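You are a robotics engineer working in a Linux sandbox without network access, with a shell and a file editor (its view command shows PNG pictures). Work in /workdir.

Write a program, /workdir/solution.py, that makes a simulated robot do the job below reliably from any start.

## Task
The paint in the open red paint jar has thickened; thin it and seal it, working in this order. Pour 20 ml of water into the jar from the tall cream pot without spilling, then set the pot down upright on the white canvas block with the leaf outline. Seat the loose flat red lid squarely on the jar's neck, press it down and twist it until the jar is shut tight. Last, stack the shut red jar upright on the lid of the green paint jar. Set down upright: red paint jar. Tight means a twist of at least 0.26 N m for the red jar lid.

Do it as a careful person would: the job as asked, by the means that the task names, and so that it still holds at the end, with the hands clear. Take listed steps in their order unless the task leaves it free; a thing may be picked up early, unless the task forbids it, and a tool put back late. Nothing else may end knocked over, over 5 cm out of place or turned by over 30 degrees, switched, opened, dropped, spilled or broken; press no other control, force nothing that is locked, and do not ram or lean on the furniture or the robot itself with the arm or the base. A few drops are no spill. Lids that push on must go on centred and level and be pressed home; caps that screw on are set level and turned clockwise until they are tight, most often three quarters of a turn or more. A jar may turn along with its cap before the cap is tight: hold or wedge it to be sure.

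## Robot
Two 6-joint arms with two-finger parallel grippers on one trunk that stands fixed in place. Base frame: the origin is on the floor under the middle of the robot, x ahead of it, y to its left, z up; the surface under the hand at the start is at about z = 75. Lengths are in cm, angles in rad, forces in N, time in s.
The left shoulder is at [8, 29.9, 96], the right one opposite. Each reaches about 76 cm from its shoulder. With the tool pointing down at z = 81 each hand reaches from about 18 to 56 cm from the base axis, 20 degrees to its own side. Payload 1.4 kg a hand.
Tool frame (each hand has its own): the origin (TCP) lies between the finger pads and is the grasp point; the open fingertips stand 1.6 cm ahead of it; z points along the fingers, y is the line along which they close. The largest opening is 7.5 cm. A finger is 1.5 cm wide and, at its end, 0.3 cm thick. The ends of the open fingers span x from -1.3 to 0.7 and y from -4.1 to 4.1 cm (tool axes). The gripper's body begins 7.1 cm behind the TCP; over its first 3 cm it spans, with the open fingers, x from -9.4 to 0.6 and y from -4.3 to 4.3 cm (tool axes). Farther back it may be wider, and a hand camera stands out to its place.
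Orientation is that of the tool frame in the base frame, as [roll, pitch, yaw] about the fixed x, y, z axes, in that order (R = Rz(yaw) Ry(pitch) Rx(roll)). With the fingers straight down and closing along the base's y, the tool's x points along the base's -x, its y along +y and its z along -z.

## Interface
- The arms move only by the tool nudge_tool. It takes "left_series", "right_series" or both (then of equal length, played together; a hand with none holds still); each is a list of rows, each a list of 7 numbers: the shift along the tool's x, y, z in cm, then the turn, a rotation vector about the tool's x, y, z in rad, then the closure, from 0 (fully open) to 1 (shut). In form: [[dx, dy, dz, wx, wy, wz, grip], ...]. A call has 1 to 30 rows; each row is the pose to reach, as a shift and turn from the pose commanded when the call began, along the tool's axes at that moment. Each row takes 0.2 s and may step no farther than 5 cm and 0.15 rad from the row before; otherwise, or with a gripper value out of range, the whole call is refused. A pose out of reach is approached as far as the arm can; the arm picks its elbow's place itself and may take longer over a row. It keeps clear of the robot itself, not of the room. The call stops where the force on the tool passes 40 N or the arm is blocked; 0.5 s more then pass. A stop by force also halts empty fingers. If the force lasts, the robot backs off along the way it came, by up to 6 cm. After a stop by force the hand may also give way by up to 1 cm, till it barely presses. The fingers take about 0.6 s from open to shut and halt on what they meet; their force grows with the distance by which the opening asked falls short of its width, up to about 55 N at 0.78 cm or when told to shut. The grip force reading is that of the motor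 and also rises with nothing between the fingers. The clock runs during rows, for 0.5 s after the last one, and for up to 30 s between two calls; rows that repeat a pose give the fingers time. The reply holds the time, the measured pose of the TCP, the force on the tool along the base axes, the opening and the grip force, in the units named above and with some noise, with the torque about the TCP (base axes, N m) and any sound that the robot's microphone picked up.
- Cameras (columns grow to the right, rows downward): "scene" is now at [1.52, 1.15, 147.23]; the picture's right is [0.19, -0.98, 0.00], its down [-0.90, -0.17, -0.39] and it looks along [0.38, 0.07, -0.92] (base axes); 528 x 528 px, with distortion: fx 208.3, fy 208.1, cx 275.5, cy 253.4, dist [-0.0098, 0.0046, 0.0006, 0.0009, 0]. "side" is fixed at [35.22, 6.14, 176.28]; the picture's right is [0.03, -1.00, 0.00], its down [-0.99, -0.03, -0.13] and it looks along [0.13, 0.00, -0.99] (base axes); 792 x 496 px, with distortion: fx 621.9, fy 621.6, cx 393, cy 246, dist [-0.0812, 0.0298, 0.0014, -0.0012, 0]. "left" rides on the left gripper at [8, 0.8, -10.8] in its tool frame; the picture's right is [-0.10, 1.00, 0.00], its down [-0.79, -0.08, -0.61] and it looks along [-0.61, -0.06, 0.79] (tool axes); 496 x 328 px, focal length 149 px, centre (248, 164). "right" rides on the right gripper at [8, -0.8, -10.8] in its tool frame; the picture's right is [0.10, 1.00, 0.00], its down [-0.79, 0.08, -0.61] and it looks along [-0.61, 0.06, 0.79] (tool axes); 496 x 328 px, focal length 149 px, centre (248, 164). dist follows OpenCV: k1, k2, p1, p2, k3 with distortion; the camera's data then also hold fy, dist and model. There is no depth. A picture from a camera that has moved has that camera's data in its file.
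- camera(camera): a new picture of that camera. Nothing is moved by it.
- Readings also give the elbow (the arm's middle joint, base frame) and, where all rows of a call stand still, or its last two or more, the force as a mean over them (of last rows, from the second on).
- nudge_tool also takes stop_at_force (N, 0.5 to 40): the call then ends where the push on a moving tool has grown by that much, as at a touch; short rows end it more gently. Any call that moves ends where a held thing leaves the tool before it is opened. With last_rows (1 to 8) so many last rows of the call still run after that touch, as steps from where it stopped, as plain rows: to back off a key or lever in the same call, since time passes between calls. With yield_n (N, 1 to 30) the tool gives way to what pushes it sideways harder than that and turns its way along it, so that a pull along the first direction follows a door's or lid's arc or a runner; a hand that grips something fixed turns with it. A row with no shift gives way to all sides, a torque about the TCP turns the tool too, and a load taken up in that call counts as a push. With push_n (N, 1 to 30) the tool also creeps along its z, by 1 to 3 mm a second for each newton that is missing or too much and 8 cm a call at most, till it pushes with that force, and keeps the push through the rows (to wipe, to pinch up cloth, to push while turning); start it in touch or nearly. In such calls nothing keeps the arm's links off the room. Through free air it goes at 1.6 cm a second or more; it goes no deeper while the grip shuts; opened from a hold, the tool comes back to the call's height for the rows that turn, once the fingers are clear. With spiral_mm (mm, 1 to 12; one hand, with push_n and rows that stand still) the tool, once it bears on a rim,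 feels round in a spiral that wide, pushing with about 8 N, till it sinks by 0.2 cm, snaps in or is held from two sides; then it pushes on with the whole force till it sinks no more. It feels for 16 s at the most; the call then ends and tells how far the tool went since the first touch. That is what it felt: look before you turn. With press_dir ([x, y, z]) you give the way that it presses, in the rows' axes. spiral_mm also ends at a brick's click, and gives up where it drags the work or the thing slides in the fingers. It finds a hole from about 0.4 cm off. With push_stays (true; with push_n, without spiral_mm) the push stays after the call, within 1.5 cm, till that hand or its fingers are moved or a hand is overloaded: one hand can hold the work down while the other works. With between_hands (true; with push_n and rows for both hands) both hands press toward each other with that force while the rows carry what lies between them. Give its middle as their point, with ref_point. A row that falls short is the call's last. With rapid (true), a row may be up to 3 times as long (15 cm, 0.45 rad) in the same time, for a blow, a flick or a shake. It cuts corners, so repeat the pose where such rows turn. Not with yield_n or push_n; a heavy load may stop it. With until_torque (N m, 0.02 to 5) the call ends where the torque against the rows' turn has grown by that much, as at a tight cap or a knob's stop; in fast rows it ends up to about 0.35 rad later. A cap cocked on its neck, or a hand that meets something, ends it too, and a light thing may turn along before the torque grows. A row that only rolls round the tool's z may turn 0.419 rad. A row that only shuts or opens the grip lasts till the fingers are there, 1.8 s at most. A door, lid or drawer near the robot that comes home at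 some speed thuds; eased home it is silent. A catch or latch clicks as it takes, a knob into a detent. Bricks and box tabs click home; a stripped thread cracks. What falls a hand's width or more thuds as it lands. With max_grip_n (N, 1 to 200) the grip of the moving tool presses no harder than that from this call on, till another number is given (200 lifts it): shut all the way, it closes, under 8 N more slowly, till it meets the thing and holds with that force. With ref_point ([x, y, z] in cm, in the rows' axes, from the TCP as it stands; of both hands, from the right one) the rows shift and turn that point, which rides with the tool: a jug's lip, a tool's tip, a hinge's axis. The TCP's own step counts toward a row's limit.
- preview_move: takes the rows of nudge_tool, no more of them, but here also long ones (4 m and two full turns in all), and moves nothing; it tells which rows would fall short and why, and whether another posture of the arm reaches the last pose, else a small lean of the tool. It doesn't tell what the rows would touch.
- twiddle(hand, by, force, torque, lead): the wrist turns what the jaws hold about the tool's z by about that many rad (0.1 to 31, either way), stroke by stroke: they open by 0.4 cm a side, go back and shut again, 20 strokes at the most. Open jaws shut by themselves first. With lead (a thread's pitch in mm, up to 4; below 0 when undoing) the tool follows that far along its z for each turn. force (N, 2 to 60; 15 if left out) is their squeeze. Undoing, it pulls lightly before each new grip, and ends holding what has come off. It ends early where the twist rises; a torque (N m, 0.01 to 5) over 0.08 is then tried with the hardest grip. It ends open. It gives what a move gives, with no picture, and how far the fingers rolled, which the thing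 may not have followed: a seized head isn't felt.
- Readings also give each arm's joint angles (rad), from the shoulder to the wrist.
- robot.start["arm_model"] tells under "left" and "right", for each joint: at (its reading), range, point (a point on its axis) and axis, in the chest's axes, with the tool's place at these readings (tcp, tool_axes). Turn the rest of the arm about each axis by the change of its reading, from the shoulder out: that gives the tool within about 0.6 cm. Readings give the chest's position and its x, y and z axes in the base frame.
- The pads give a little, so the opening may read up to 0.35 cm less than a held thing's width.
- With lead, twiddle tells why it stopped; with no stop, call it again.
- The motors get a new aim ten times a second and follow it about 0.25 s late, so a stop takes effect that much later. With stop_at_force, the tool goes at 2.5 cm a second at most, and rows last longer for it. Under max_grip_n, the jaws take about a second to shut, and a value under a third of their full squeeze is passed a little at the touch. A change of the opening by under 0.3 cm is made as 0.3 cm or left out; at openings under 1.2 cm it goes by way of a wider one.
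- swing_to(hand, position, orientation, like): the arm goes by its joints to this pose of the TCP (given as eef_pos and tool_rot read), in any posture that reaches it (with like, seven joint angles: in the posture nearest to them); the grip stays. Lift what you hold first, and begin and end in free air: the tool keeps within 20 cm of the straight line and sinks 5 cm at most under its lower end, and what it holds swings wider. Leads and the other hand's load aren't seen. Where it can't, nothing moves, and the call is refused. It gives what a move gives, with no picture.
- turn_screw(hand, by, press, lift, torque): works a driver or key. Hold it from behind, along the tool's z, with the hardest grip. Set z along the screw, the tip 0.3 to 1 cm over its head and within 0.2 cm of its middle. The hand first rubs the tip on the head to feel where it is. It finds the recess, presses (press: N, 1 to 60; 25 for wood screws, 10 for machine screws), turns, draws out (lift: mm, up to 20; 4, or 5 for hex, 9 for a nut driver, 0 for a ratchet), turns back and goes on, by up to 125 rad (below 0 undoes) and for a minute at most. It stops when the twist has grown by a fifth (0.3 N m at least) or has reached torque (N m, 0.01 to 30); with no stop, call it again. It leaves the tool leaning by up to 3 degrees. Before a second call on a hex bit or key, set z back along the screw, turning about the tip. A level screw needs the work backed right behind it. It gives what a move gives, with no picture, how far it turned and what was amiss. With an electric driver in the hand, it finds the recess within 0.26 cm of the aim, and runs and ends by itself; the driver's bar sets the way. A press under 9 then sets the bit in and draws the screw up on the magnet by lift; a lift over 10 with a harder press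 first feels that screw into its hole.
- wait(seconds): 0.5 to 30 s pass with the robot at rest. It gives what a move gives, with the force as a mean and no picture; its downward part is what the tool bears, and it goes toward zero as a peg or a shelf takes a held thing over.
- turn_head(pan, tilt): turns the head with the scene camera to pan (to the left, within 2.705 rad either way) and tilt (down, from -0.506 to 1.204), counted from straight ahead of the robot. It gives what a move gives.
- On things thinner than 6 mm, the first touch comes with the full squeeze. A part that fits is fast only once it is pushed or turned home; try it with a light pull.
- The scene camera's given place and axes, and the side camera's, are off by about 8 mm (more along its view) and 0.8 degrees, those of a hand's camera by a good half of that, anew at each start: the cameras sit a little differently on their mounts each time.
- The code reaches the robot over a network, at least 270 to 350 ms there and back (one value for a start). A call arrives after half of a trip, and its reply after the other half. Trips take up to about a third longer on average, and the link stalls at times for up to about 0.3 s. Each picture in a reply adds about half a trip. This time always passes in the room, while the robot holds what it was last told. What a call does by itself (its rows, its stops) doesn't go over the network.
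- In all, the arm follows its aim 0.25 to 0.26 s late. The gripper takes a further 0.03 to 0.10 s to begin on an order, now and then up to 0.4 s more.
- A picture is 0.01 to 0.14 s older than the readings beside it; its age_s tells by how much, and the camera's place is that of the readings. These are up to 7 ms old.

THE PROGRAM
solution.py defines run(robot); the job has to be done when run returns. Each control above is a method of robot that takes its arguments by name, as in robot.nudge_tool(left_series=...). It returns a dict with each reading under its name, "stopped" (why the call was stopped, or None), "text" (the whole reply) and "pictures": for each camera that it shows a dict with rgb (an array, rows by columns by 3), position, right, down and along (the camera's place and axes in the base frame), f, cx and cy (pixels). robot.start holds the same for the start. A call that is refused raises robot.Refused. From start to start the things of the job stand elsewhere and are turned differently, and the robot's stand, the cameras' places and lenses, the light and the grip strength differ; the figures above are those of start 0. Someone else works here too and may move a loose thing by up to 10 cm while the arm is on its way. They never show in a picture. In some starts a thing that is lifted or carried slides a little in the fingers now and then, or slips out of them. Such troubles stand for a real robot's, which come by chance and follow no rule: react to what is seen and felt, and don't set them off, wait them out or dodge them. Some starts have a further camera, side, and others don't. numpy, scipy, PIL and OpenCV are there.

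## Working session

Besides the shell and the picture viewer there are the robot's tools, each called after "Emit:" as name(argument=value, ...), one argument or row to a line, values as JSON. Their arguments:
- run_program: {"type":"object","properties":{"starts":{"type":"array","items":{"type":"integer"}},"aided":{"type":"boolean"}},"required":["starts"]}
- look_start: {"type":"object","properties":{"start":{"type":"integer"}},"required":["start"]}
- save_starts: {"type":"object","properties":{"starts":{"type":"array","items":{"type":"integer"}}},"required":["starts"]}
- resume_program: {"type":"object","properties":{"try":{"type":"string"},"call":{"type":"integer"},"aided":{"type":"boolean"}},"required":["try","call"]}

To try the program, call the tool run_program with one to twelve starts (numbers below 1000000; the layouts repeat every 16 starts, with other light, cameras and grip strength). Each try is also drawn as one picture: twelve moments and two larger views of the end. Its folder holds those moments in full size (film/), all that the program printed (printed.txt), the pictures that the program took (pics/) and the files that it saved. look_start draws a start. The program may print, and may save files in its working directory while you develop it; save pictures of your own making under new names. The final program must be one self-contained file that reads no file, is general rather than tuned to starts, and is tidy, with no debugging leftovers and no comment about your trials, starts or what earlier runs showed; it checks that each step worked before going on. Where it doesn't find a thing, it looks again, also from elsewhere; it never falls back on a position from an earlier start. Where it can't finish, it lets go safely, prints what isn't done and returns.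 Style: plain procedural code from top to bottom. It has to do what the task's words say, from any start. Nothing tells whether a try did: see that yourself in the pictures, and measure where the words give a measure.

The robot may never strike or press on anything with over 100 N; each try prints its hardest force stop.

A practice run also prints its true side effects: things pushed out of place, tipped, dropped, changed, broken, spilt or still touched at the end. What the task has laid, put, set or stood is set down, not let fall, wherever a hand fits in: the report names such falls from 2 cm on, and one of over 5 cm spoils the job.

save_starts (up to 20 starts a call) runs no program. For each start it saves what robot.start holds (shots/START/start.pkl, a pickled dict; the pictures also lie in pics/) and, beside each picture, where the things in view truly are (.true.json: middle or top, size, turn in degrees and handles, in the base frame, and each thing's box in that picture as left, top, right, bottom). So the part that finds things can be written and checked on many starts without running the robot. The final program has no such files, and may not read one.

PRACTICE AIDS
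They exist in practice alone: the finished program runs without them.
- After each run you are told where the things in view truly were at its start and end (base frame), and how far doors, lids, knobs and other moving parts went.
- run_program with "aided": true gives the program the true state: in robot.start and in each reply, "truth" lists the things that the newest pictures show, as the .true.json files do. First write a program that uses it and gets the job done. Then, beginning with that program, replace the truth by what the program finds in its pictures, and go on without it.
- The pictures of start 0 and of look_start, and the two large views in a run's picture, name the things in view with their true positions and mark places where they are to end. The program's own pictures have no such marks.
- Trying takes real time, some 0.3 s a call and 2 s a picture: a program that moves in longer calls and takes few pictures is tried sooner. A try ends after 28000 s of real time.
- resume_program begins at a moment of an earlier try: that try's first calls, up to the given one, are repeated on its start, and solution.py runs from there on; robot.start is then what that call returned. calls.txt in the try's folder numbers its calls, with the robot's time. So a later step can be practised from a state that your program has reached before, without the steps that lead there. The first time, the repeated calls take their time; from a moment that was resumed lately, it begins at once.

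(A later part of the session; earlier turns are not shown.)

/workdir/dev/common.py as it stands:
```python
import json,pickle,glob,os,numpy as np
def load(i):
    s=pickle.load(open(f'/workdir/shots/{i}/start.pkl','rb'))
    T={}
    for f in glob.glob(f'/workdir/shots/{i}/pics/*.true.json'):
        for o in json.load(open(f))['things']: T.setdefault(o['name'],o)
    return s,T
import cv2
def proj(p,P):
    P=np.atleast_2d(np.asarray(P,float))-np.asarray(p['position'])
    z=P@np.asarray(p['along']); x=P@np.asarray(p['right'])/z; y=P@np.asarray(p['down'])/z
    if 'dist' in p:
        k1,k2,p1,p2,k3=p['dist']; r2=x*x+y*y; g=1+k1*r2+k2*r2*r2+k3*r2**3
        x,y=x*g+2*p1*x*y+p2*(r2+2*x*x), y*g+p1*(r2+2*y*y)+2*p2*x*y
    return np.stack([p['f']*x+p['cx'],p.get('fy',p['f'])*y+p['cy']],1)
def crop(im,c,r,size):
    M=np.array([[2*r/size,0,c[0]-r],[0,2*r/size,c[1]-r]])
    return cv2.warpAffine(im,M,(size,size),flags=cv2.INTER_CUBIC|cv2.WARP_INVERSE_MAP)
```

```bash
cd /workdir/dev && cat p4_plan.py; cat p1_arm.py
```

```text
# ---------------------------------------------------------------- keeping clear

CHART_CORNER, CHART_END, CELL = np.array([0.0, -80.0]), np.array([100.0, 80.0]), 1 / 3
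CLUTTER_HEIGHT, ARM_MARGIN, UPPER_ARM_BALLS = 14.0, 1.0, 5


def solid(foot, height, radius=0.0, half=(0.0, 0.0), yaw=0.0):
    """An upright box with rounded corners; without `half` sizes, a cylinder."""
    return SimpleNamespace(foot=np.array(foot, float), height=height, radius=radius, half=half, yaw=yaw)


def trunk():
    """The robot's beam, mast and shoulders, with the margin that its controller keeps."""
    margin = world.body_margin
    return [solid((4, 0, 81 - margin), 9.5 + 2 * margin, 2 + margin, half=(10, 42)), solid((0, 0, 0), 160, 6 + margin),
            solid((6, 30, 83), 18, 6.5 + margin), solid((6, -30, 83), 18, 6.5 + margin)]


def gap_to(body, points):
    """Signed distance of points from a solid."""
    local = (points - body.foot) @ about(2, body.yaw)
    aside = length(np.maximum(abs(local[..., :2]) - body.half, 0)) - body.radius
    over = abs(local[..., 2] - body.height / 2) - body.height / 2
    return np.hypot(np.maximum(aside, 0), np.maximum(over, 0)) + np.minimum(np.maximum(aside, over), 0)


def hand_balls(arm, opening):
    """Balls [x, y, z, radius] in the tool frame that cover the fingers, the gripper's body and its camera."""
    balls = []
    for z, back, radius in ((1.3, -0.6, 0.3), (0, -1.1, 0.4), (-1.5, -2.4, 0.6), (-3, -3.9, 0.8),
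                            (-4.5, -5.4, 1.1), (-6.2, -7.8, 1.4)):
        balls += [(x, side * (opening / 2 + radius), z, radius)
                  for x in np.linspace(0.65 - radius, back, 2 + int(-back / 2)) for side in (1, -1)]
    balls += [(x, y, -8.6, 1.7) for x in (-8, -5.6, -3.2, -0.8) for y in (-3, 0, 3)]
    balls += [(-4.4, 0, z, 3.1) for z in (-11.5, -14.5, -17.5)] + [(x, 0, -12.3, 0.8) for x in (0, 2, 4, 6)]
    return np.array(balls + [(8.6, -0.8 * arm.sign, -12.1, 1.7)])


def load_balls(load):
    """Small balls [x, y, z, radius] in the tool frame along the wall of a round thing that is held."""
    thing = load.thing
    wall = np.array([(thing.radius - 0.3) * way + z * UP
                     for way in AROUND[::4] for z in np.linspace(0.3, thing.height - 0.3, 2 + int(thing.height / 3))])
    return np.c_[load.foot + wall @ tool_axes(0, load.pitch), np.full(len(wall), 0.3)]


def make_load(thing, pitch, grip):
    """A thing standing upright in a hand of that pitch, its foot (in the tool frame) `grip` under the TCP."""
    return SimpleNamespace(thing=thing, pitch=pitch, foot=-grip * UP @ tool_axes(0, pitch), width=2 * thing.radius)


def arm_balls(arm, joints, opening, load=None):
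    """Balls [x, y, z, radius] that cover the arm, the hand and what it holds, for one posture or many."""
    elbow, forearm_end, wrist, position, axes = skeleton(arm, joints)
    balls = np.r_[hand_balls(arm, opening), load_balls(load)] if load else hand_balls(arm, opening)
    slope, out = joints[..., 1:4].sum(-1)[..., None], level_way(arm.sign * joints[..., 0])
    motor = wrist + 5.3 * (np.sin(slope) * UP - np.cos(slope) * out)
    links = np.stack([*np.linspace(arm.base, elbow, UPPER_ARM_BALLS + 1)[1:], *np.linspace(elbow, forearm_end, 6)[1:],
                      (forearm_end + motor) / 2, motor], -2)
    centres = np.concatenate([links, position[..., None, :] + balls[:, :3] @ np.swapaxes(axes, -1, -2)], -2)
    radii = np.broadcast_to(np.r_[[5] * UPPER_ARM_BALLS, [4.5] * 5, 4, 3.7, balls[:, 3]], centres.shape[:-1])
    return np.concatenate([centres, radii[..., None]], -1)


def mate_of(arm):
    return world.left if arm is world.right else world.right


def mate_balls(arm):
    """The other arm's balls, with the margin that the robot's controller keeps."""
    mate = mate_of(arm)
    return arm_balls(mate, mate.joints, mate.opening, mate.load) + (0, 0, 0, ARM_MARGIN + world.body_margin)


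def held(thing):
    """The arm that holds a thing, or None."""
    return next((arm for arm in world.arms if arm.load and arm.load.thing is thing), None)


def solids(*but):
    """The trunk and the things that stand about, except for those named."""
    return trunk() + [thing for thing in THINGS if thing.foot is not None and not held(thing) and thing not in but]


def map_value(chart, points):
    """Values of a chart of the table at points."""
    cells = np.moveaxis((points[..., :2] - CHART_CORNER) / CELL, -1, 0)
    return ndimage.map_coordinates(chart, cells, order=1, mode="nearest")


def clearance(balls, bodies, others=None):
    """The least gap (up to 4 cm) of each set of balls to the table, the clutter, the solids and other balls."""
    centres, radii = balls[..., :3], balls[..., 3]
    gaps = centres[..., 2] - TABLE + np.where(radii < 0.5, 2.0, 0.0)
    gaps = np.minimum(gaps, np.maximum(map_value(world.clutter, centres), centres[..., 2] - TABLE - CLUTTER_HEIGHT))
    for body in bodies:
        gaps = np.minimum(gaps, gap_to(body, centres))
    gaps[..., :UPPER_ARM_BALLS] = np.inf    # the upper arm stands on the trunk, and only the other arm can meet it
    if others is not None:
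        others = others.reshape(-1, 4)
        apart = cdist(centres.reshape(-1, 3), others[:, :3]) - others[:, 3]
        gaps = np.minimum(gaps, apart.min(1).reshape(gaps.shape))
    return np.minimum((gaps - radii).min(-1), 4.0)


def merits(arm, sequences, bodies, opening, load=None, others=None):
    """A score up to 2 for each sequence of poses: negative where it is out of reach or too close to something."""
    joints, room = joints_for(arm, sequences)
    room = room.min(-1)
    scores = np.full(room.shape, -9.0)
    reached = room > 0.04
    if reached.any():
        gaps = clearance(arm_balls(arm, joints[reached], opening, load), bodies, others).min(-1)
        scores[reached] = np.where(gaps > 0.7, np.minimum(gaps, 3) / 3 + np.minimum(room[reached], 0.3) / 0.3, -9)
    return scores


def candidate_ways(arm, here, goal):
    """Waypoints to try between two poses: the direct way, higher ways and detours, then scattered poses."""
    rises, detours = choices((0, 1.5, 3, 5, 7, 10, 14, 18), (0, -5, 5, -10, 10, -15, 15))
    aside = np.r_[level_way(heading_of(goal - here) + np.pi / 2), 0, 0]
    for n in np.argsort(rises * (4 if arm.load else 1) + 0.8 * abs(detours), kind="stable"):
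        z = min(here[2], goal[2]) + rises[n]
        ends = [moved(here, up=max(z - here[2], 0)), moved(goal, up=max(z - goal[2], 0))]
        direct = route(arm, ends)
        vias = [direct[int(part * len(direct))] + detours[n] * aside for part in (0.3, 0.7) if detours[n]]
        yield [ends[0], *vias, ends[1]]
    direct, random = route(arm, [here, goal]), np.random.default_rng(0)
    for spread in np.linspace(0.3, 1.5, 300):
        offset = spread * random.normal(size=5) * (8, 8, 5, 0.6, 0 if arm.load else 0.3)
        yield [moved(direct[random.integers(len(direct))] + offset, up=max(-2 * offset[2], 0))]


def find_way(arm, goal, others):
    """Waypoints of a way to a pose that is clear of things and of other balls, or None."""
    here, bodies, best, least = pose_of(arm), solids(), None, 1.2
    for vias in candidate_ways(arm, here, goal):
        poses = route(arm, [here, *vias, goal])
        path, room = joints_for(arm, poses)
        if room[1:].min() > min(0, room[0]) - 0.01 and not (arm.load and over_edge(poses)):
            gaps = clearance(arm_balls(arm, path, arm.opening, arm.load), bodies, others)
            steps = 0.4 * np.arange(len(gaps))
            wanted = np.minimum(np.minimum(gaps[0] + steps, gaps[-1] + steps[::-1]) - 0.5, 1.6 if arm.load else 2.0)
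            if (wanted - gaps).max() < least:
                best, least = [*vias, goal], (wanted - gaps).max()
            if least <= 0:
                break
    return best


def travel(arm, goal, speed=14.0):
    """Go to a pose by a clear way; with a load, rather round things than over them."""
    way = find_way(arm, goal, mate_balls(arm))
    if not way:
        raise Trouble(f"the {arm.name} hand has no clear way to {np.round(goal[:3], 1)}")
    glide(arm, *way, speed=speed)


def over_edge(poses):
    """Whether a way comes closer to the table's edge than its ends lie."""
    margins = map_value(world.table, poses)
    return margins.min() < min(margins[0], margins[-1], 5) - 1


def parking_pose(arm):
    return np.array([22, -44 * arm.sign, 98, -0.7 * arm.sign, 1.25])


def park(arm):
    if miss_of(arm, parking_pose(arm)) > 2:
        travel(arm, parking_pose(arm), speed=18)


"""Thin the red paint with 20 ml of water, seal the jar and stack it on the green jar.

Lengths are in cm, angles in rad, volumes in ml.  A pose is [x, y, z, heading, pitch] of the
TCP in the base frame, with the jaws closing level and the pitch counted down from the level.
"""
from itertools import chain
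from types import SimpleNamespace

import cv2
import numpy as np
from scipy import ndimage
from scipy.optimize import least_squares
from scipy.spatial.distance import cdist
from scipy.spatial.transform import Rotation

TABLE = 75.0
UP = np.array([0.0, 0.0, 1.0])
JOINTS = [0, 1, 3, 4, 5, 6]                 # the readings hold an unused third joint
FRICTION_LAG = np.array([0.004, 0.013, 0.009, 0.008, 0.0065, 0.005])
STIFFNESS = np.array([8000, 8000, 8000, 1000, 1000, 1000])      # N cm per rad
FULL_OPENING = 7.5
SQUEEZE = 0.75                              # a firm grip, yet no snapping shut that would flick a slipping thing over
HEADINGS = np.arange(-18, 18) * np.pi / 18

world = SimpleNamespace(head_error=np.zeros(6), body_margin=0.0, clutter=np.full((2, 2), 99.0),
                        levels=[], poured=0.0, capped=False)


class Trouble(Exception):
    """A step didn't go as it should."""


# ---------------------------------------------------------------- geometry

def turn(vector):
    return Rotation.from_rotvec(vector).as_matrix()


def turn_vector(matrix):
    return Rotation.from_matrix(matrix).as_rotvec()


def about(axis, angle):
    """Rotation matrices about the x, y or z axis (0, 1, 2), for one angle or many."""
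    angle = np.asarray(angle, float)
    i, j = (axis + 1) % 3, (axis + 2) % 3
    matrix = np.zeros(angle.shape + (3, 3))
    matrix[..., axis, axis] = 1
    matrix[..., i, i] = matrix[..., j, j] = np.cos(angle)
    matrix[..., j, i] = np.sin(angle)
    matrix[..., i, j] = -np.sin(angle)
    return matrix


def tool_axes(heading, pitch):
    """The tool pointing to `heading`, `pitch` below the level, with the jaws closing level."""
    return about(2, heading) @ about(1, np.pi / 2 + np.asarray(pitch))


def level_way(heading):
    heading = np.asarray(heading, float)
    return np.stack([np.cos(heading), np.sin(heading), 0 * heading], -1)


def heading_of(vector):
    return np.arctan2(vector[..., 1], vector[..., 0])


def wrapped(angle):
    return (angle + np.pi) % (2 * np.pi) - np.pi


def length(vector):
    return np.linalg.norm(vector, axis=-1)


def at_height(place, z):
    return np.array([place[0], place[1], z], float)


def choices(*options):
    """Every combination of the options, as flat arrays."""
    return [grid.ravel() for grid in np.meshgrid(*options)]


def poses_at(position, heading, pitch):
    """An array of poses from positions, headings and pitches that broadcast together."""
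    return np.stack(np.broadcast_arrays(*np.moveaxis(position, -1, 0), heading, pitch), -1)


def moved(poses, up=0.0, back=0.0):
    """Poses raised by `up` and drawn back along the fingers by `back`."""
    position = poses[..., :3] + up * UP - back * tool_axes(poses[..., 3], poses[..., 4])[..., 2]
    return poses_at(position, poses[..., 3], poses[..., 4])


# ---------------------------------------------------------------- the arms

def make_arm(name, start):
    """Link lengths, state and (so far zero) corrections of one arm."""
    model = start["arm_model"][name]
    points, at = np.array(model["point"]), np.array(model["at"])
    axes, tcp = np.array(model["tool_axes"]).T, np.array(model["tcp"])
    wrist = points[6] + axes[:, 2] * ((points[5] - points[6]) @ axes[:, 2])
    forearm = points[4] - points[3]
    sign = model["axis"][0][2]
    arm = SimpleNamespace(
        name=name, sign=sign, limits=np.array(model["range"])[JOINTS].T,
        base=at_height(points[0], 0) + start["chest position"], shoulder=length((points[1] - points[0])[:2]),
        upper=length(points[3] - points[1]), fore=length(forearm), link=length(wrist - points[4]),
        bend=at[1] + at[3] - np.arctan2(forearm @ level_way(sign * at[0]), forearm[2]),
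        tip=axes.T @ (tcp - wrist), offsets=np.zeros(6), sag=0.0, droop=np.zeros(6), weight=0.0, closure=0.0, load=None)
    read_arm(arm, start)
    arm.aim = arm.joints
    picture = start["pictures"][name]
    position, axes = forward(arm, arm.joints, true=False)
    arm.read_mount = arm.mount = (axes.T @ (picture["position"] - position), axes.T @ camera_axes(picture))
    return arm


def read_arm(arm, reply):
    axes = Rotation.from_euler("xyz", reply[arm.name + "_tool_rot"]).as_matrix()
    arm.joints = inverse(arm, np.array(reply[arm.name + "_eef_pos"]), axes, true=False)[0]
    arm.opening = reply[arm.name + "_gripper_width"]
    arm.force = np.array(reply[arm.name + "_ft_force"])
    arm.torque = np.array(reply[arm.name + "_ft_torque"])


def skeleton(arm, joints, true=True):
    """Elbow, forearm's end, wrist, TCP and tool axes for joint readings (one set or many)."""
    q = np.moveaxis(joints + arm.offsets * true, -1, 0)
    out = level_way(arm.sign * q[0])
    elbow, forearm_end, wrist = [
        size * (np.sin(angle)[..., None] * out + np.cos(angle)[..., None] * UP)
        for size, angle in ((arm.upper, q[1]), (arm.fore, q[1] + q[2] - arm.bend), (arm.link, q[1] + q[2] + q[3]))]
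    elbow = elbow + arm.base + arm.shoulder * out + arm.sag * true * UP
    forearm_end = forearm_end + elbow
    wrist = wrist + forearm_end
    axes = (about(2, arm.sign * q[0]) @ about(1, q[1] + q[2] + q[3])
            @ about(0, arm.sign * (q[4] - np.pi / 2)) @ about(2, arm.sign * q[5]))
    return elbow, forearm_end, wrist, wrist + axes @ arm.tip, axes


def forward(arm, joints, true=True):
    return skeleton(arm, joints, true)[3:]


def pose_of(arm):
    position, axes = forward(arm, arm.joints)
    heading = heading_of(axes[:, 1]) - np.pi / 2
    return np.r_[position, heading, np.arctan2(-axes[2, 2], axes[:, 2] @ level_way(heading))]


def inverse(arm, position, axes, true=True):
    """Joint readings for poses (one or many), and how far (rad) they stay from the joints' ends."""
    wrist = position - axes @ arm.tip - arm.base - arm.sag * true * UP
    yaw = heading_of(wrist)
    local = about(2, -yaw) @ axes
    pitch = np.arctan2(local[..., 0, 2], local[..., 2, 2]) % (2 * np.pi)
    out = length(wrist[..., :2]) - arm.shoulder - arm.link * np.sin(pitch)
    up = wrist[..., 2] - arm.link * np.cos(pitch)
    cosine = (out ** 2 + up ** 2 - arm.upper ** 2 - arm.fore ** 2) / (2 * arm.upper * arm.fore)
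    fold = np.arccos(np.clip(cosine, -1, 1))
    lean = np.arctan2(out, up) - np.arctan2(arm.fore * np.sin(fold), arm.upper + arm.fore * np.cos(fold))
    joints = np.stack([arm.sign * yaw, lean, fold + arm.bend, pitch - lean - fold - arm.bend,
                       np.pi / 2 - arm.sign * np.arcsin(np.clip(local[..., 1, 2], -1, 1)),
                       arm.sign * np.arctan2(local[..., 1, 0], local[..., 1, 1])], -1) - arm.offsets * true
    room = np.minimum(joints - arm.limits[0], arm.limits[1] - joints).min(-1)
    return joints, np.minimum(room, np.where(cosine < 1, fold - 0.15, -1))


def joints_for(arm, poses):
    return inverse(arm, poses[..., :3], tool_axes(poses[..., 3], poses[..., 4]))


# ---------------------------------------------------------------- moving

def note(reply):
    """Take in a reply's readings, and mind a thing that has left a hand."""
    for arm in world.arms:
        read_arm(arm, reply)
    for arm in world.arms:
        if arm.load and arm.opening < arm.load.width - SQUEEZE + 0.2:
            name, arm.load, arm.weight = arm.load.thing.name, None, 0.0
            raise Trouble(f"the {name} slipped from the {arm.name} hand")


def pause(seconds=0.5):
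    note(world.robot.wait(seconds=seconds))


def droop(arm, joints):
    """How far the joints must be aimed beyond a posture to bear the weight in the hand."""
    heights = forward(arm, joints + np.r_[np.zeros((1, 6)), 1e-4 * np.eye(6)])[0][:, 2]
    return arm.weight * (heights[1:] - heights[0]) / 1e-4 / STIFFNESS


def steps_between(arm, path):
    """The shift and the turn of the tool between consecutive joint readings."""
    position, axes = forward(arm, path, true=False)
    return length(np.diff(position, axis=0)), length(turn_vector(axes[1:] @ axes[:-1].transpose(0, 2, 1)))


def resampled(path, way, marks):
    return np.stack([np.interp(marks, way, column) for column in np.transpose(path)], -1)


def aims_for(arm, path, slack=False):
    """Aims that lead each joint along a path by its friction lag, its droop and, unless `slack`, other strain."""
    strain = arm.aim - arm.joints - arm.droop
    lag = np.clip(strain, -FRICTION_LAG, FRICTION_LAG)
    strain = np.clip(strain - lag, -120 / STIFFNESS, 120 / STIFFNESS)
    aims = [arm.aim]
    for before, joints in zip([arm.joints, *path], path):
        strain = strain - slack * np.clip(strain, -0.01, 0.01)
        lag = np.clip(lag + 4 * (joints - before), -FRICTION_LAG, FRICTION_LAG)
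        arm.droop = arm.droop + np.clip(droop(arm, joints) - arm.droop, -0.02, 0.02)
        aims.append(np.clip(joints + lag + strain + arm.droop, *arm.limits))
    shift, swing = steps_between(arm, np.array(aims))
    way = np.r_[0, np.cumsum(1 + np.floor(np.maximum(shift / 4.7, swing / 0.145)))]
    return resampled(aims, way, np.arange(1, way[-1] + 1))


def follow(arm, aims):
    """Aim the joints at these readings, one a row."""
    for first in range(0, len(aims), 30):
        position, axes = forward(arm, arm.aim, true=False)
        there, turned = forward(arm, aims[first:first + 30], true=False)
        rows = np.c_[(there - position) @ axes, turn_vector(axes.T @ turned), np.full(len(there), arm.closure)]
        reply = world.robot.nudge_tool(**{arm.name + "_series": rows.tolist()})
        read_arm(arm, reply)
        short = "out of reach" in reply["text"]
        arm.aim = arm.joints + arm.droop * short if reply["stopped"] or short else aims[first:first + 30][-1]
        note(reply)
        if short:
            world.body_margin += 0.7
        if reply["stopped"] or short:
            raise Trouble(f"the {arm.name} arm " + (reply["stopped"] or "fell short"))


def timed(arm, path, speed):
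    """Resample a joint path into rows of about `speed` cm a second, easing in and out."""
    shift, swing = steps_between(arm, path)
    way = np.r_[0, np.cumsum(np.maximum(shift, 30 * swing) + 1e-6)]
    count = int(np.ceil(way[-1] / (0.2 * speed)))
    ramp = np.minimum(np.arange(1, count + 3 if count > 1 else 2), 3)
    paces = np.minimum(ramp, ramp[::-1])
    return resampled(path, way, way[-1] * np.cumsum(paces) / paces.sum())


def route(arm, poses):
    """Poses every 2 cm or so through waypoints, swinging about the shoulder in between."""
    poses = np.array(poses)
    bearing = heading_of(poses[:, :3] - arm.base)
    polar = np.c_[length(poses[:, :2] - arm.base[:2]), bearing, poses[:, 2],
                  wrapped(poses[:, 3] - bearing), poses[:, 4]]
    counts = 2 + (length(np.diff(polar, axis=0) * (1, 40, 1, 15, 15)) / 2).astype(int)
    pieces = [np.linspace(a, b, count)[1:] for a, b, count in zip(polar, polar[1:], counts)]
    reach, bearing, z, heading, pitch = np.concatenate([polar[:1], *pieces]).T
    return np.c_[arm.base[:2] + reach[:, None] * level_way(bearing)[:, :2], z, heading + bearing, pitch]


def glide(arm, *poses, speed=8.0, slack=False):
    """Move through the poses."""
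    path, room = joints_for(arm, route(arm, [pose_of(arm), *poses]))
    if room[1:].min() < min(0, room[0]) - 0.03:
        raise Trouble(f"the {arm.name} hand can't reach {np.round(poses[-1][:3], 1)}")
    path[0] = arm.joints
    follow(arm, aims_for(arm, timed(arm, path, speed), slack))


def miss_of(arm, pose):
    """How far the hand is from a pose, counting 0.1 rad as 1 cm."""
    position, axes = forward(arm, arm.joints)
    return max(length(position - pose[:3]), 10 * length(turn_vector(axes @ tool_axes(*pose[3:]).T)))


def settle(arm, pose, within=0.15, tries=4):
    """Creep onto a nearby pose against the joints' friction.  Returns the miss that is left."""
    for _ in range(tries):
        if within < miss_of(arm, pose) < 2.0:
            glide(arm, pose, speed=5.0)
    return miss_of(arm, pose)


def bear(arm, weight):
    """Make the hand, where it is, bear a weight in N; with a negative one it presses down."""
    arm.weight = weight
    rows = 3 + int(abs(droop(arm, arm.joints) - arm.droop).max() / 0.02)
    follow(arm, aims_for(arm, [arm.joints] * rows, slack=True))


def set_jaws(arm, opening):
    arm.closure = float(np.clip(1 - opening / FULL_OPENING, 0, 1))
    note(world.robot.nudge_tool(**{arm.name + "_series": [[0, 0, 0, 0, 0, 0, arm.closure]]}))


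def grip(arm, width):
    """Close the jaws on something of that width.  Returns whether they have it."""
    set_jaws(arm, width - SQUEEZE)
    return 0.2 - SQUEEZE < arm.opening - width < 0.3
```

```bash
cd /workdir/dev && cat ../runs/087_start1001/printed.txt | tail -40; cat lg.py; cat t112.py; cat t113.py; cat x0.py; cat build.sh
```

```text
#289 the lid is tight: 0.61 N m read
#290   [290] right hand out of reach, approached as far as the arm can : row 9 (row 9: the arm would meet the other arm; short by 0.7 cm and 0.0 rad)
#290 the right arm fell short
#290 the right hand has no clear way to [ 22. -44.  98.]
#291   [291] left hand out of reach, approached as far as the arm can : row 2 (row 2: the arm would meet the other arm; short by 0.4 cm and 0.035 rad)
#291 the left arm fell short
#292   [292] left hand out of reach, approached as far as the arm can : row 2 (row 2: the arm would meet the other arm; short by 0.5 cm and 0.052 rad)
#292 the left arm fell short
#292 the left hand has no clear way to [41.9  2.4 83.2]
#292 the right hand has no clear way to [ 22. -44.  98.]
#292 the left hand has no clear way to [41.9  2.4 83.2]
#292 the left hand has no clear way to [41.9  2.4 83.2]
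#292 the left hand has no clear way to [41.9  2.4 83.2]
#292 the right hand has no clear way to [ 22. -44.  98.]
#292 the left hand has no clear way to [41.9  2.4 83.2]
#292 the left hand has no clear way to [41.9  2.4 83.2]
#292 the left hand has no clear way to [41.9  2.4 83.2]
#292 the right hand has no clear way to [ 22. -44.  98.]
#292 the left hand has no clear way to [41.9  2.4 83.2]
#292 the left hand has no clear way to [41.9  2.4 83.2]
#292 the left hand has no clear way to [41.9  2.4 83.2]
#292 the right hand has no clear way to [ 22. -44.  98.]
#292 the left hand has no clear way to [41.9  2.4 83.2]
#292 the left hand has no clear way to [41.9  2.4 83.2]
#292 the left hand has no clear way to [41.9  2.4 83.2]
#292 the right hand has no clear way to [ 22. -44.  98.]
#292 the left hand has no clear way to [41.9  2.4 83.2]
#292 the left hand has no clear way to [41.9  2.4 83.2]
#292 the left hand has no clear way to [41.9  2.4 83.2]
#292 the right hand has no clear way to [ 22. -44.  98.]
#292 the left hand has no clear way to [41.9  2.4 83.2]
#292 the left hand has no clear way to [41.9  2.4 83.2]
#292 the left hand has no clear way to [41.9  2.4 83.2]
#292 the right hand has no clear way to [ 22. -44.  98.]
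#292 the left hand has no clear way to [41.9  2.4 83.2]
#292 the left hand has no clear way to [41.9  2.4 83.2]
#292 the right hand has no clear way to [ 22. -44.  98.]
#292 the left hand has no clear way to [41.9  2.4 83.2]
#292 the left hand has no clear way to [41.9  2.4 83.2]
#292 not done: shutting the red jar tight; stacking the red jar on the green jar
import sys,pickle,numpy as np
np.set_printoptions(precision=2,suppress=True,linewidth=220)
D=pickle.load(open(f'/workdir/runs/{sys.argv[1]}/log.pkl','rb'))
arms=sys.argv[4].split(',') if len(sys.argv)>4 else ['left','right']
for k in range(int(sys.argv[2]),min(int(sys.argv[3]),len(D['log']))+1):
    e=D['log'][k-1]; r=e['reply']
    if e['name']=='camera' or isinstance(r,tuple): continue
    s=f"{k} {e['name'][:5]} t{r['time_s']:.1f} "
    for key,v in e['kw'].items(): s+=(f"{key[0]}[{len(v)}]{np.array(v[-1])} " if key.endswith('series') else f'{key}={v} ')
    for a in arms: s+=f"| {np.array(r[a+'_eef_pos'])} F{np.array(r[a+'_ft_force'])} T{np.array(r[a+'_ft_torque'])} w{r[a+'_gripper_width']} "
    print(s)
from off import *
D=pickle.load(open('/workdir/runs/084_start0/log.pkl','rb'))
world.left,world.right=world.arms=[make_arm(n,D['start']) for n in('left','right')]
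L=pickle.load(open('/workdir/runs/083_start809/raw.pkl','rb'))
for r in L:
    for a in world.arms: read_arm(a,r)
    A,B=world.right,world.left
    print('R',[np.round(x,1) for x in skeleton(A,A.joints)[:4]],'\nL',B.base,[np.round(x,1) for x in skeleton(B,B.joints)[:4]])
    a,b=arm_balls(A,A.joints,7.5),arm_balls(B,B.joints,5)
    for t in trunk():
        g=gap_to(t,a[:,:3])-a[:,3]; print('  trunk',t.foot,'gap %.2f'%g.min(),g.argmin(),a[g.argmin()])
    G=cdist(a[:,:3],b[:,:3])-a[:,3,None]-b[:,3]; print('  mate',G.min(),np.unravel_index(G.argmin(),G.shape))
    sh=B.base+B.shoulder*level_way(B.sign*B.joints[0]); up=np.linspace(sh,skeleton(B,B.joints)[0],12)
    G=cdist(a[:,:3],up)-a[:,3,None]; print('  upper arm axis',G.min(),np.unravel_index(G.argmin(),G.shape),len(a))
import glob,os,re
from off import *
D=pickle.load(open('/workdir/runs/084_start0/log.pkl','rb'))
world.left,world.right=world.arms=[make_arm(n,D['start']) for n in('left','right')]
r=pickle.load(open('/workdir/runs/085_start809/raw.pkl','rb'))[0]
for a in world.arms: read_arm(a,r)
A,B=world.right,world.left; p,R=forward(A,A.joints)
up=np.linspace(B.base,skeleton(B,B.joints)[0],13)
for l in open('/workdir/runs/085_start809/printed.txt').read().split('\n')[:7]:
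    d=np.array(eval(l[:l.index(')')+1])); m=re.search(r'\(row (\d+): ([^;]*)',l); k=int(m[1])-.7 if m else 24
    q=inverse(A,p+d*k/24,R)[0]; a=arm_balls(A,q,7.5); G=cdist(a[:,:3],up)-a[:,3,None]
    print(d,m and m.groups(),'upper %.2f'%G.min(),np.unravel_index(G.argmin(),G.shape),'trunk',[round((gap_to(t,a[:,:3])-a[:,3]).min(),1) for t in trunk()])

for _t,_n in zip(THINGS,('red jar lid','red paint jar','brush pot','green paint jar','leaf canvas block')): _t.tname=_n
def foot(n):
    o=world.robot.truth[n]; return at_height(o['centre'],o['foot_top_z'][0])
def tr(*things):
    T=world.robot.truth
    if T: print('   ',*[f"{t.name} {T[t.tname]['centre']} y{T[t.tname]['yaw']:.0f} t{T[t.tname]['tilt']} "+str({k:v for k,v in T[t.tname].items() if k not in('size','box','name','centre','yaw','tilt','foot_top_z')} or '') for t in things if t.tname in T])
def st(a,tag=''):
    p,R=forward(a,a.joints); print(tag,a.name[0],pose_of(a),'roll %.3f'%R[2,1],'F',a.force,'T',a.torque,'w',a.opening)
def dump(plan):
    """practice only: empty the pot onto the table, so that the spill report tells what was left"""
    R=plan.pourer; park(mate_of(R))
    for f in sorted(bare_spots(JAR,2),key=lambda f:length(f-at_height(pose_of(R),75))):
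        if length(f-JAR.foot)<9: continue
        H,S=choices(HEADINGS,(-.8,0,.8)); T=np.r_[TILTS,1.7]
        m=merits(R,pouring_poses(R.load,f,H[:,None],S[:,None],T),solids(POT),7,R.load)
        if m.max()>0:
            P=pouring_poses(R.load,f,H[m.argmax()],S[m.argmax()],T); travel(R,P[0]); glide(R,*P[1:],speed=14); pause(4); return
#!/bin/bash
# build.sh [experiment.py]  -> dev build ; build.sh final -> clean build ; build.sh core -> only core.py
cd /workdir/dev; cat p[0-9]_*.py > core.py
if [ "$1" = core ]; then exit; fi
if [ "$1" = final ]; then grep -v '#DEV' core.py > ../solution.py; else cat core.py $1 devwrap.py > ../solution.py; fi
python3 -m py_compile ../solution.py; rm -rf ../__pycache__
```

```bash
cd /workdir/dev && python3 lg.py 087_start1001 284 294 2>&1 | cut -c1-900
```

```text
284 nudge t595.5 l[7][-0.2  -0.14  0.61 -0.01  0.01  0.06  0.42] | [44.69 16.54 90.97] F[-7.8  1.2 -2.8] T[0.19 0.05 0.55] w4.93 | [43.26 17.11 87.64] F[ 0.4 -0.1  0.7] T[-0.14 -0.06 -0.44] w5.77 
285 wait t596.8 seconds=0.5 | [44.7  16.54 90.97] F[-7.2  1.5 -3. ] T[0.16 0.08 0.55] w4.93 | [43.27 17.11 87.64] F[-0.7 -0.2  1.4] T[-0.15 -0.04 -0.45] w5.77 
286 nudge t599.0 l[7][ 0.15  0.07  0.21 -0.    0.01  0.06  0.42] | [44.7  16.52 90.96] F[ 3.7 -2.2  2. ] T[0.09 0.06 0.67] w4.93 | [43.26 17.07 87.63] F[-0.9  0.1  1.3] T[-0.05 -0.07 -0.61] w5.77 
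287 wait t600.4 seconds=0.5 | [44.69 16.52 90.94] F[-1.8 -0.4 -1. ] T[0.11 0.09 0.67] w4.93 | [43.26 17.06 87.63] F[-0.2  0.4  0.3] T[-0.1  -0.01 -0.56] w5.77 
288 nudge t601.9 l[3][ 0.18 -0.14 -0.04  0.    0.01 -0.03  0.42] | [44.64 16.52 90.92] F[ 0.4 -1.2  0.4] T[0.13 0.12 0.42] w4.93 | [43.26 17.05 87.62] F[-0.1  0.7  1.6] T[-0.13 -0.06 -0.47] w5.77 
289 nudge t603.2 r[1][0. 0. 0. 0. 0. 0. 0.] | [44.66 16.64 90.92] F[-7.4  2.5 -1.4] T[-0.01 -0.06  0.06] w4.93 | [43.27 17.47 87.37] F[0.4 1.  0.3] T[-0.02  0.   -0.06] w7.48 
290 nudge t605.9 r[10][-0.98  0.88 -7.78  0.01  0.01  0.03  0.  ] | [44.66 16.62 90.93] F[-1.8  0.5 -1.8] T[0.02 0.01 0.06] w4.93 | [36.78 18.78 87.64] F[ 2.2  5.4 -2.4] T[0.   0.04 0.01] w7.48 
291 nudge t609.8 l[30][-4.39  7.9  -4.03 -0.02 -0.02  1.35  0.42] | [44.58 16.78 91.09] F[ 2.1 -0.4 -1.8] T[-0.01  0.    0.06] w4.93 | [36.76 18.78 87.66] F[ 1.6  4.6 -3. ] T[-0.02  0.    0.05] w7.48 
292 nudge t611.9 l[30][-4.14  7.78 -3.33 -0.01 -0.01  1.34  0.42] | [44.58 16.81 91.08] F[-2.8  0.8 -0.7] T[0.03 0.01 0.04] w4.93 | [36.75 18.79 87.68] F[ 1.6  4.7 -2.7] T[-0.05  0.04  0.05] w7.48 
```

```bash
cd /workdir/dev && grep -n "meeting\|lid in hand\|twisted" ../runs/087_start1001/printed.txt ../runs/087_start1001/debug.txt | head; cat off.py; cat devwrap.py; cat sim.py
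```

```text
../runs/087_start1001/debug.txt:45:#211 lid in hand [0.04 0.   1.98] [ 0.08 -0.02  1.98] 0.82
../runs/087_start1001/debug.txt:50:#233 twisted: [-0.28  0.14 -0.16  0.01 -0.01] T [-0.11 -0.13  0.06] F [ 2.9 -2.1  6.7]
../runs/087_start1001/debug.txt:51:#235 meeting [44.89 14.46 84.  ] [44.89 14.46 85.7  -0.17  0.1 ]
# offline helpers
import core,pickle,os,numpy as np,cv2
from core import *
from common import crop
np.set_printoptions(precision=2,suppress=True,linewidth=200)
def setup(run,ncal=15,cache=True):
    D=pickle.load(open(f'/workdir/runs/{run}/log.pkl','rb'))
    world.head_error=np.zeros(6); world.left,world.right=world.arms=[make_arm(n,D['start']) for n in('left','right')]
    V=[]; T={o['name']:o for o in D['start'].get('truth',[])}
    for k,e in enumerate(D['log']):
        if e['name']!='camera' and not isinstance(e['reply'],tuple) and 'left_eef_pos' in e['reply'] and k+1<len(D['log']) and D['log'][k+1]['name']=='camera':
            for a in world.arms: read_arm(a,e['reply'])
        if e['name']=='camera':
            v=make_view(e['kw']['camera'],e['reply']['pictures'][e['kw']['camera']]); v.call=k+1
            T=dict(T); T.update({o['name']:o for o in e['reply'].get('truth',[])}); v.truth=T; V.append(v)
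    f=f'/workdir/dev/cache/{run}.pkl'; os.makedirs('/workdir/dev/cache',exist_ok=True)
    if cache and os.path.exists(f): e=pickle.load(open(f,'rb')); apply_errors(e[:26],[]); world.head_error=e[26:32]
    else:
        H=[v for v in V if v.arm][:14]; calibrate(H); align_head([v for v in V if not v.arm and v.call>H[-1].call][0],H)
        pickle.dump(np.r_[np.concatenate([np.r_[a.offsets,a.sag,a.mount[0]-a.read_mount[0],turn_vector(a.mount[1]@a.read_mount[1].T)] for a in world.arms]),world.head_error],open(f,'wb'))
    for v in V: place_view(v)
    return D,V,T
def save(rows,name='m.png'):
    rows=[np.hstack(r) for r in rows]; w=max(r.shape[1] for r in rows)
    cv2.imwrite('/workdir/dev/'+name,np.vstack([cv2.copyMakeBorder(r,0,0,0,w-r.shape[1],0) for r in rows])[:,:,::-1])
def zoom(v,P,r,size,pts=(),im=None):
    c=project(v,np.asarray(P,float)) if len(P)==3 else np.array(P); out=crop(v.rgb if im is None else im,c,r,size)
    for Q,col in pts:
        for u in project(v,np.asarray(Q,float)).reshape(-1,2): cv2.circle(out,tuple(np.round((u-c+r)*size/(2*r)).astype(int).tolist()),1,col,-1)
    return out
def circ(c,r,z,n=40): return at_height(c,z)+r*level_way(np.arange(n)*2*np.pi/n)


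# ================= dev wrapper: record / replay =================
import pickle as _pk, traceback as _tb, os as _os, time as _tm
class _Rec:
    def __init__(s, robot, replay=None):
        s.r=robot; s.log=[]; s.Refused=robot.Refused; s.start=robot.start; s.old=[]
        if replay:
            D=_pk.load(open(f'/workdir/runs/{replay[0]}/log.pkl','rb')); s.start=D['start']; s.old=D['log'][:replay[1]]
        s.truth={o['name']:o for o in s.start.get('truth',[])}
    def __getattr__(s,name):
        def call(**kw):
            k=len(s.log)
            if k<len(s.old):
                e=s.old[k]
                if e['name']!=name: raise SystemExit(f'replay mismatch at {k+1}: {name} vs {e["name"]}')
                r=e['reply']
            else:
                try: r=getattr(s.r,name)(**kw)
                except s.Refused as x: r=x.args; print('  REFUSED',name,x)
            s.log.append(dict(name=name,kw=kw,reply=r))
            if isinstance(r,tuple): raise s.Refused(*r)
            for o in r.get('truth',[]): s.truth[o['name']]=o
            if k>=len(s.old):
                if r.get('stopped'): print(f'  [{k+1}] STOPPED',r['stopped'])
                for key in r:
                    if key not in _KNOWN and not any(key.endswith(e) for e in _ENDS): print(f'  [{k+1}]',key,':',r[key])
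            return r
        return call
_KNOWN={'stopped','stops so far','text','time_s','chest position','chest axes','head pan, tilt','truth','pictures','taken'}
_ENDS=('_eef_pos','_tool_rot','_ft_force','_ft_torque','_gripper_width','_gripper_force','joint angles','_elbow','mean force',"z of")
_main=globals().get('experiment') or run
def run(robot):
    import builtins
    np.set_printoptions(precision=2,suppress=True,linewidth=200)
    rec=_Rec(robot,globals().get('REPLAY')); t=_tm.process_time()
    _f=open('debug.txt','w')
    def _p(*a,**k):
        if len(rec.log)<len(rec.old): return
        builtins.print(f'#{len(rec.log)}',*a,**k,file=_f,flush=True)
        if not str(a[0]).startswith(('gap','sight','set down','level','pot drop','tilt','touch','lid in','twisted','meeting','turned','stacked','pot on','wood','plan ','ring','(','canvas w','mouth','calib','cpu','early')): builtins.print(f'#{len(rec.log)}',*a,**k)
    globals()['print']=_p
    try: _main(rec)
    finally:
        _pk.dump(dict(start=rec.start,log=rec.log),open('log.pkl','wb')); print('cpu',round(_tm.process_time()-t))
# kinematic stand-in for the robot: finds planning dead ends.  sim.py layout[:seed] ...
import sys,time,types,builtins,traceback
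import core,fake
from core import *
from scipy import ndimage
np.set_printoptions(precision=1,suppress=True,linewidth=200)
OUT=[]; TRUE={}; ST=types.SimpleNamespace()
def quiet(*a,**k):
    s=' '.join(map(str,a))
    if VERB or not s.startswith(('sight','set down','level','pot shift','tilt','touch','lid in','twisted','meeting','turned','the lid is t','poured','stacked','pot on','wood','plan ','gap ')): OUT.append(s)
VERB='-v' in sys.argv
core.print=quiet
core.aims_for=lambda arm,path,slack=False:np.array(path)
def follow(arm,path):
    path=np.array(path); ST.rows+=len(path)
    if len(path)>2:
        g=clearance(arm_balls(arm,path,arm.opening),trunk(),mate_balls(arm)).min()
        if g<ST.worst: ST.worst=g
    arm.joints=arm.aim=path[-1]
    if arm.load:
        t=arm.load.thing; h=pose_of(arm)[3]
        if t is JAR: TRUE['yaw']+=wrapped(h-ST.h[arm.name])
        TRUE[t.name]=at_height(carried_foot(arm),75)
    ST.h[arm.name]=pose_of(arm)[3]
def set_jaws(arm,o): arm.opening=o; arm.closure=1-o/7.5
def grip(arm,w):
    set_jaws(arm,w-.15); OUT.append(f'  grip {arm.name[0]} {w} p{pose_of(arm)[4]:.2f} at {pose_of(arm)[:2]}') if VERB else 0; ST.grips+=1; return True
def look(c): a=getattr(world,c); return types.SimpleNamespace(joints=a.joints,position=np.zeros(3))
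def locate(v,t,guess,reach=2.5,yaw=0,screens=()):
    if t is LID and held(LID): return guess,1
    return at_height(TRUE[t.name]+ST.rng.normal(0,.25,3),guess[2]),1-abs(yaw-TRUE['cyaw'])*(t is CANVAS)
def survey(things):
    for a in world.arms: park(a)
    for t in things: t.foot=TRUE[t.name]+ST.rng.normal(0,.3,3)*(1,1,0)
def gauge(v): world.poured=20*(pose_of(held(POT))[4]-held(POT).load.pitch>1.4 or world.poured>0)
core.rest_on_rim=lambda arm,plan:-.3
def touch_down(arm,pose): glide(arm,pose); ST.t+=1; return carried_foot(arm)-.7*(ST.t>1)*UP
_twist=twist
def twist(c,f,h):
    glide(c,placing_pose(c.load,f,h-1.4)); ST.tw+=1; return .8*(ST.tw>1)
def wake_up(): pass
for k,f in dict(follow=follow,set_jaws=set_jaws,grip=grip,look=look,locate=locate,survey=survey,gauge=gauge,touch_down=touch_down,twist=twist,wake_up=wake_up,
    pause=lambda s=0:0,bare_side_fits=lambda v,f:5*AROUND@level_way(TRUE['yaw']+ST.rng.normal(0,.12)),check_still_there=lambda *a:0,may_show_leaf=lambda *a:True,
    jar_shift=lambda v:np.zeros(3),pot_drop=lambda a:0,find_mouth=lambda a:JAR.foot+6*UP).items(): setattr(core,k,f)
def warp(chart,R,c,d,fill):
    P=(chart_points()-c-d)@R+c
    return ndimage.map_coordinates(chart,np.moveaxis((P[...,:2]-CHART_CORNER)/CELL,-1,0),order=1,mode='nearest')
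def one(n,seed):
    rng=ST.rng=np.random.default_rng(seed*16+(n if isinstance(n,int) else int(n.split("start")[1]))); OUT.clear(); ST.worst=9; ST.rows=ST.t=ST.tw=ST.grips=0
    set_capped(False); world.poured=0; world.clutter=np.full((2,2),99.); world.body_margin=0
    if isinstance(n,str): fake.real(n); n=int(n.split('start')[1])
    else: fake.layout(n); fake.charts(n); fake.layout(n)
    for t in THINGS: t.doubts=[]
    if seed:
        big=100<=seed<200
        d=rng.normal(0,1,3)*(1,1,0)*((2.5,4,0) if big else .9); R=about(2,rng.normal(0,.15 if big else .02)); c=np.array([40,0,0.])
        world.table,world.clutter,world.bare=[warp(ch,R,c,d,0) for ch in (world.table,world.clutter,world.bare)]
        for t in THINGS: t.foot=(t.foot-c)@R.T+c+d
        if big:
            JAR.yaw=rng.uniform(-3,3); CANVAS.yaw=rng.uniform(-3,3)
            for t in (LID,JAR,POT,CANVAS):
                for _ in range(30):
                    f=t.foot+rng.uniform(-6,6,3)*(1,1,0)*(rng.random()<.6); rim=f+outline(t.radius,t.half,t.yaw)[0]+.5*UP
                    if min(gap_to(b,rim).min() for b in solids(t))>2 and map_value(world.table,rim).min()>1.5 and map_value(world.clutter,rim).min()>1.5: t.foot=f; break
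    if seed>=200:
        for _ in range(2):
            i,j=rng.choice(4,2,replace=False); t,u=[LID,JAR,POT,GREEN][i],[LID,JAR,POT,GREEN][j]
            if t is GREEN: t,u=u,t
            for _ in range(60):
                f=u.foot+(t.radius+u.radius+rng.uniform(.8,2.5))*level_way(rng.uniform(-3.2,3.2)); rim=f+outline(t.radius,t.half,t.yaw)[0]+.5*UP
                if min(gap_to(b,rim).min() for b in solids(t))>.7 and map_value(world.table,rim).min()>1.5 and map_value(world.clutter,rim).min()>1.5 and 28<f[0]<56: t.foot=f; break
    TRUE.update({t.name:t.foot.copy() for t in THINGS},yaw=JAR.yaw,cyaw=CANVAS.yaw); ST.h={a.name:pose_of(a)[3] for a in world.arms}
    start=' '.join(f'{t.name[-3:]}{t.foot[:2]}' for t in THINGS)
    t0=time.time()
    try: core.make_arm=lambda n,s:getattr(world,n); run(types.SimpleNamespace(Refused=ZeroDivisionError,start=0))
    except Exception: OUT.append(traceback.format_exc())
    o=[s for i,s in enumerate(OUT) if s not in OUT[:i] or VERB]
    print(f'{n}:{seed} {time.time()-t0:.0f}s grips {ST.grips} gap {ST.worst:.1f}',('\n' if VERB else ' | ').join(s[:90] if 'Trace' not in s else s for s in o),start if o!=['done'] else '',flush=True)
if __name__=='__main__':
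    for a in sys.argv[1:]:
        if a[0]!='-':
            n,_,s=a.partition(':')
            for k in (range(16) if n=='a' else [n if '_' in n else int(n)]): one(k,int(s or 0))
```

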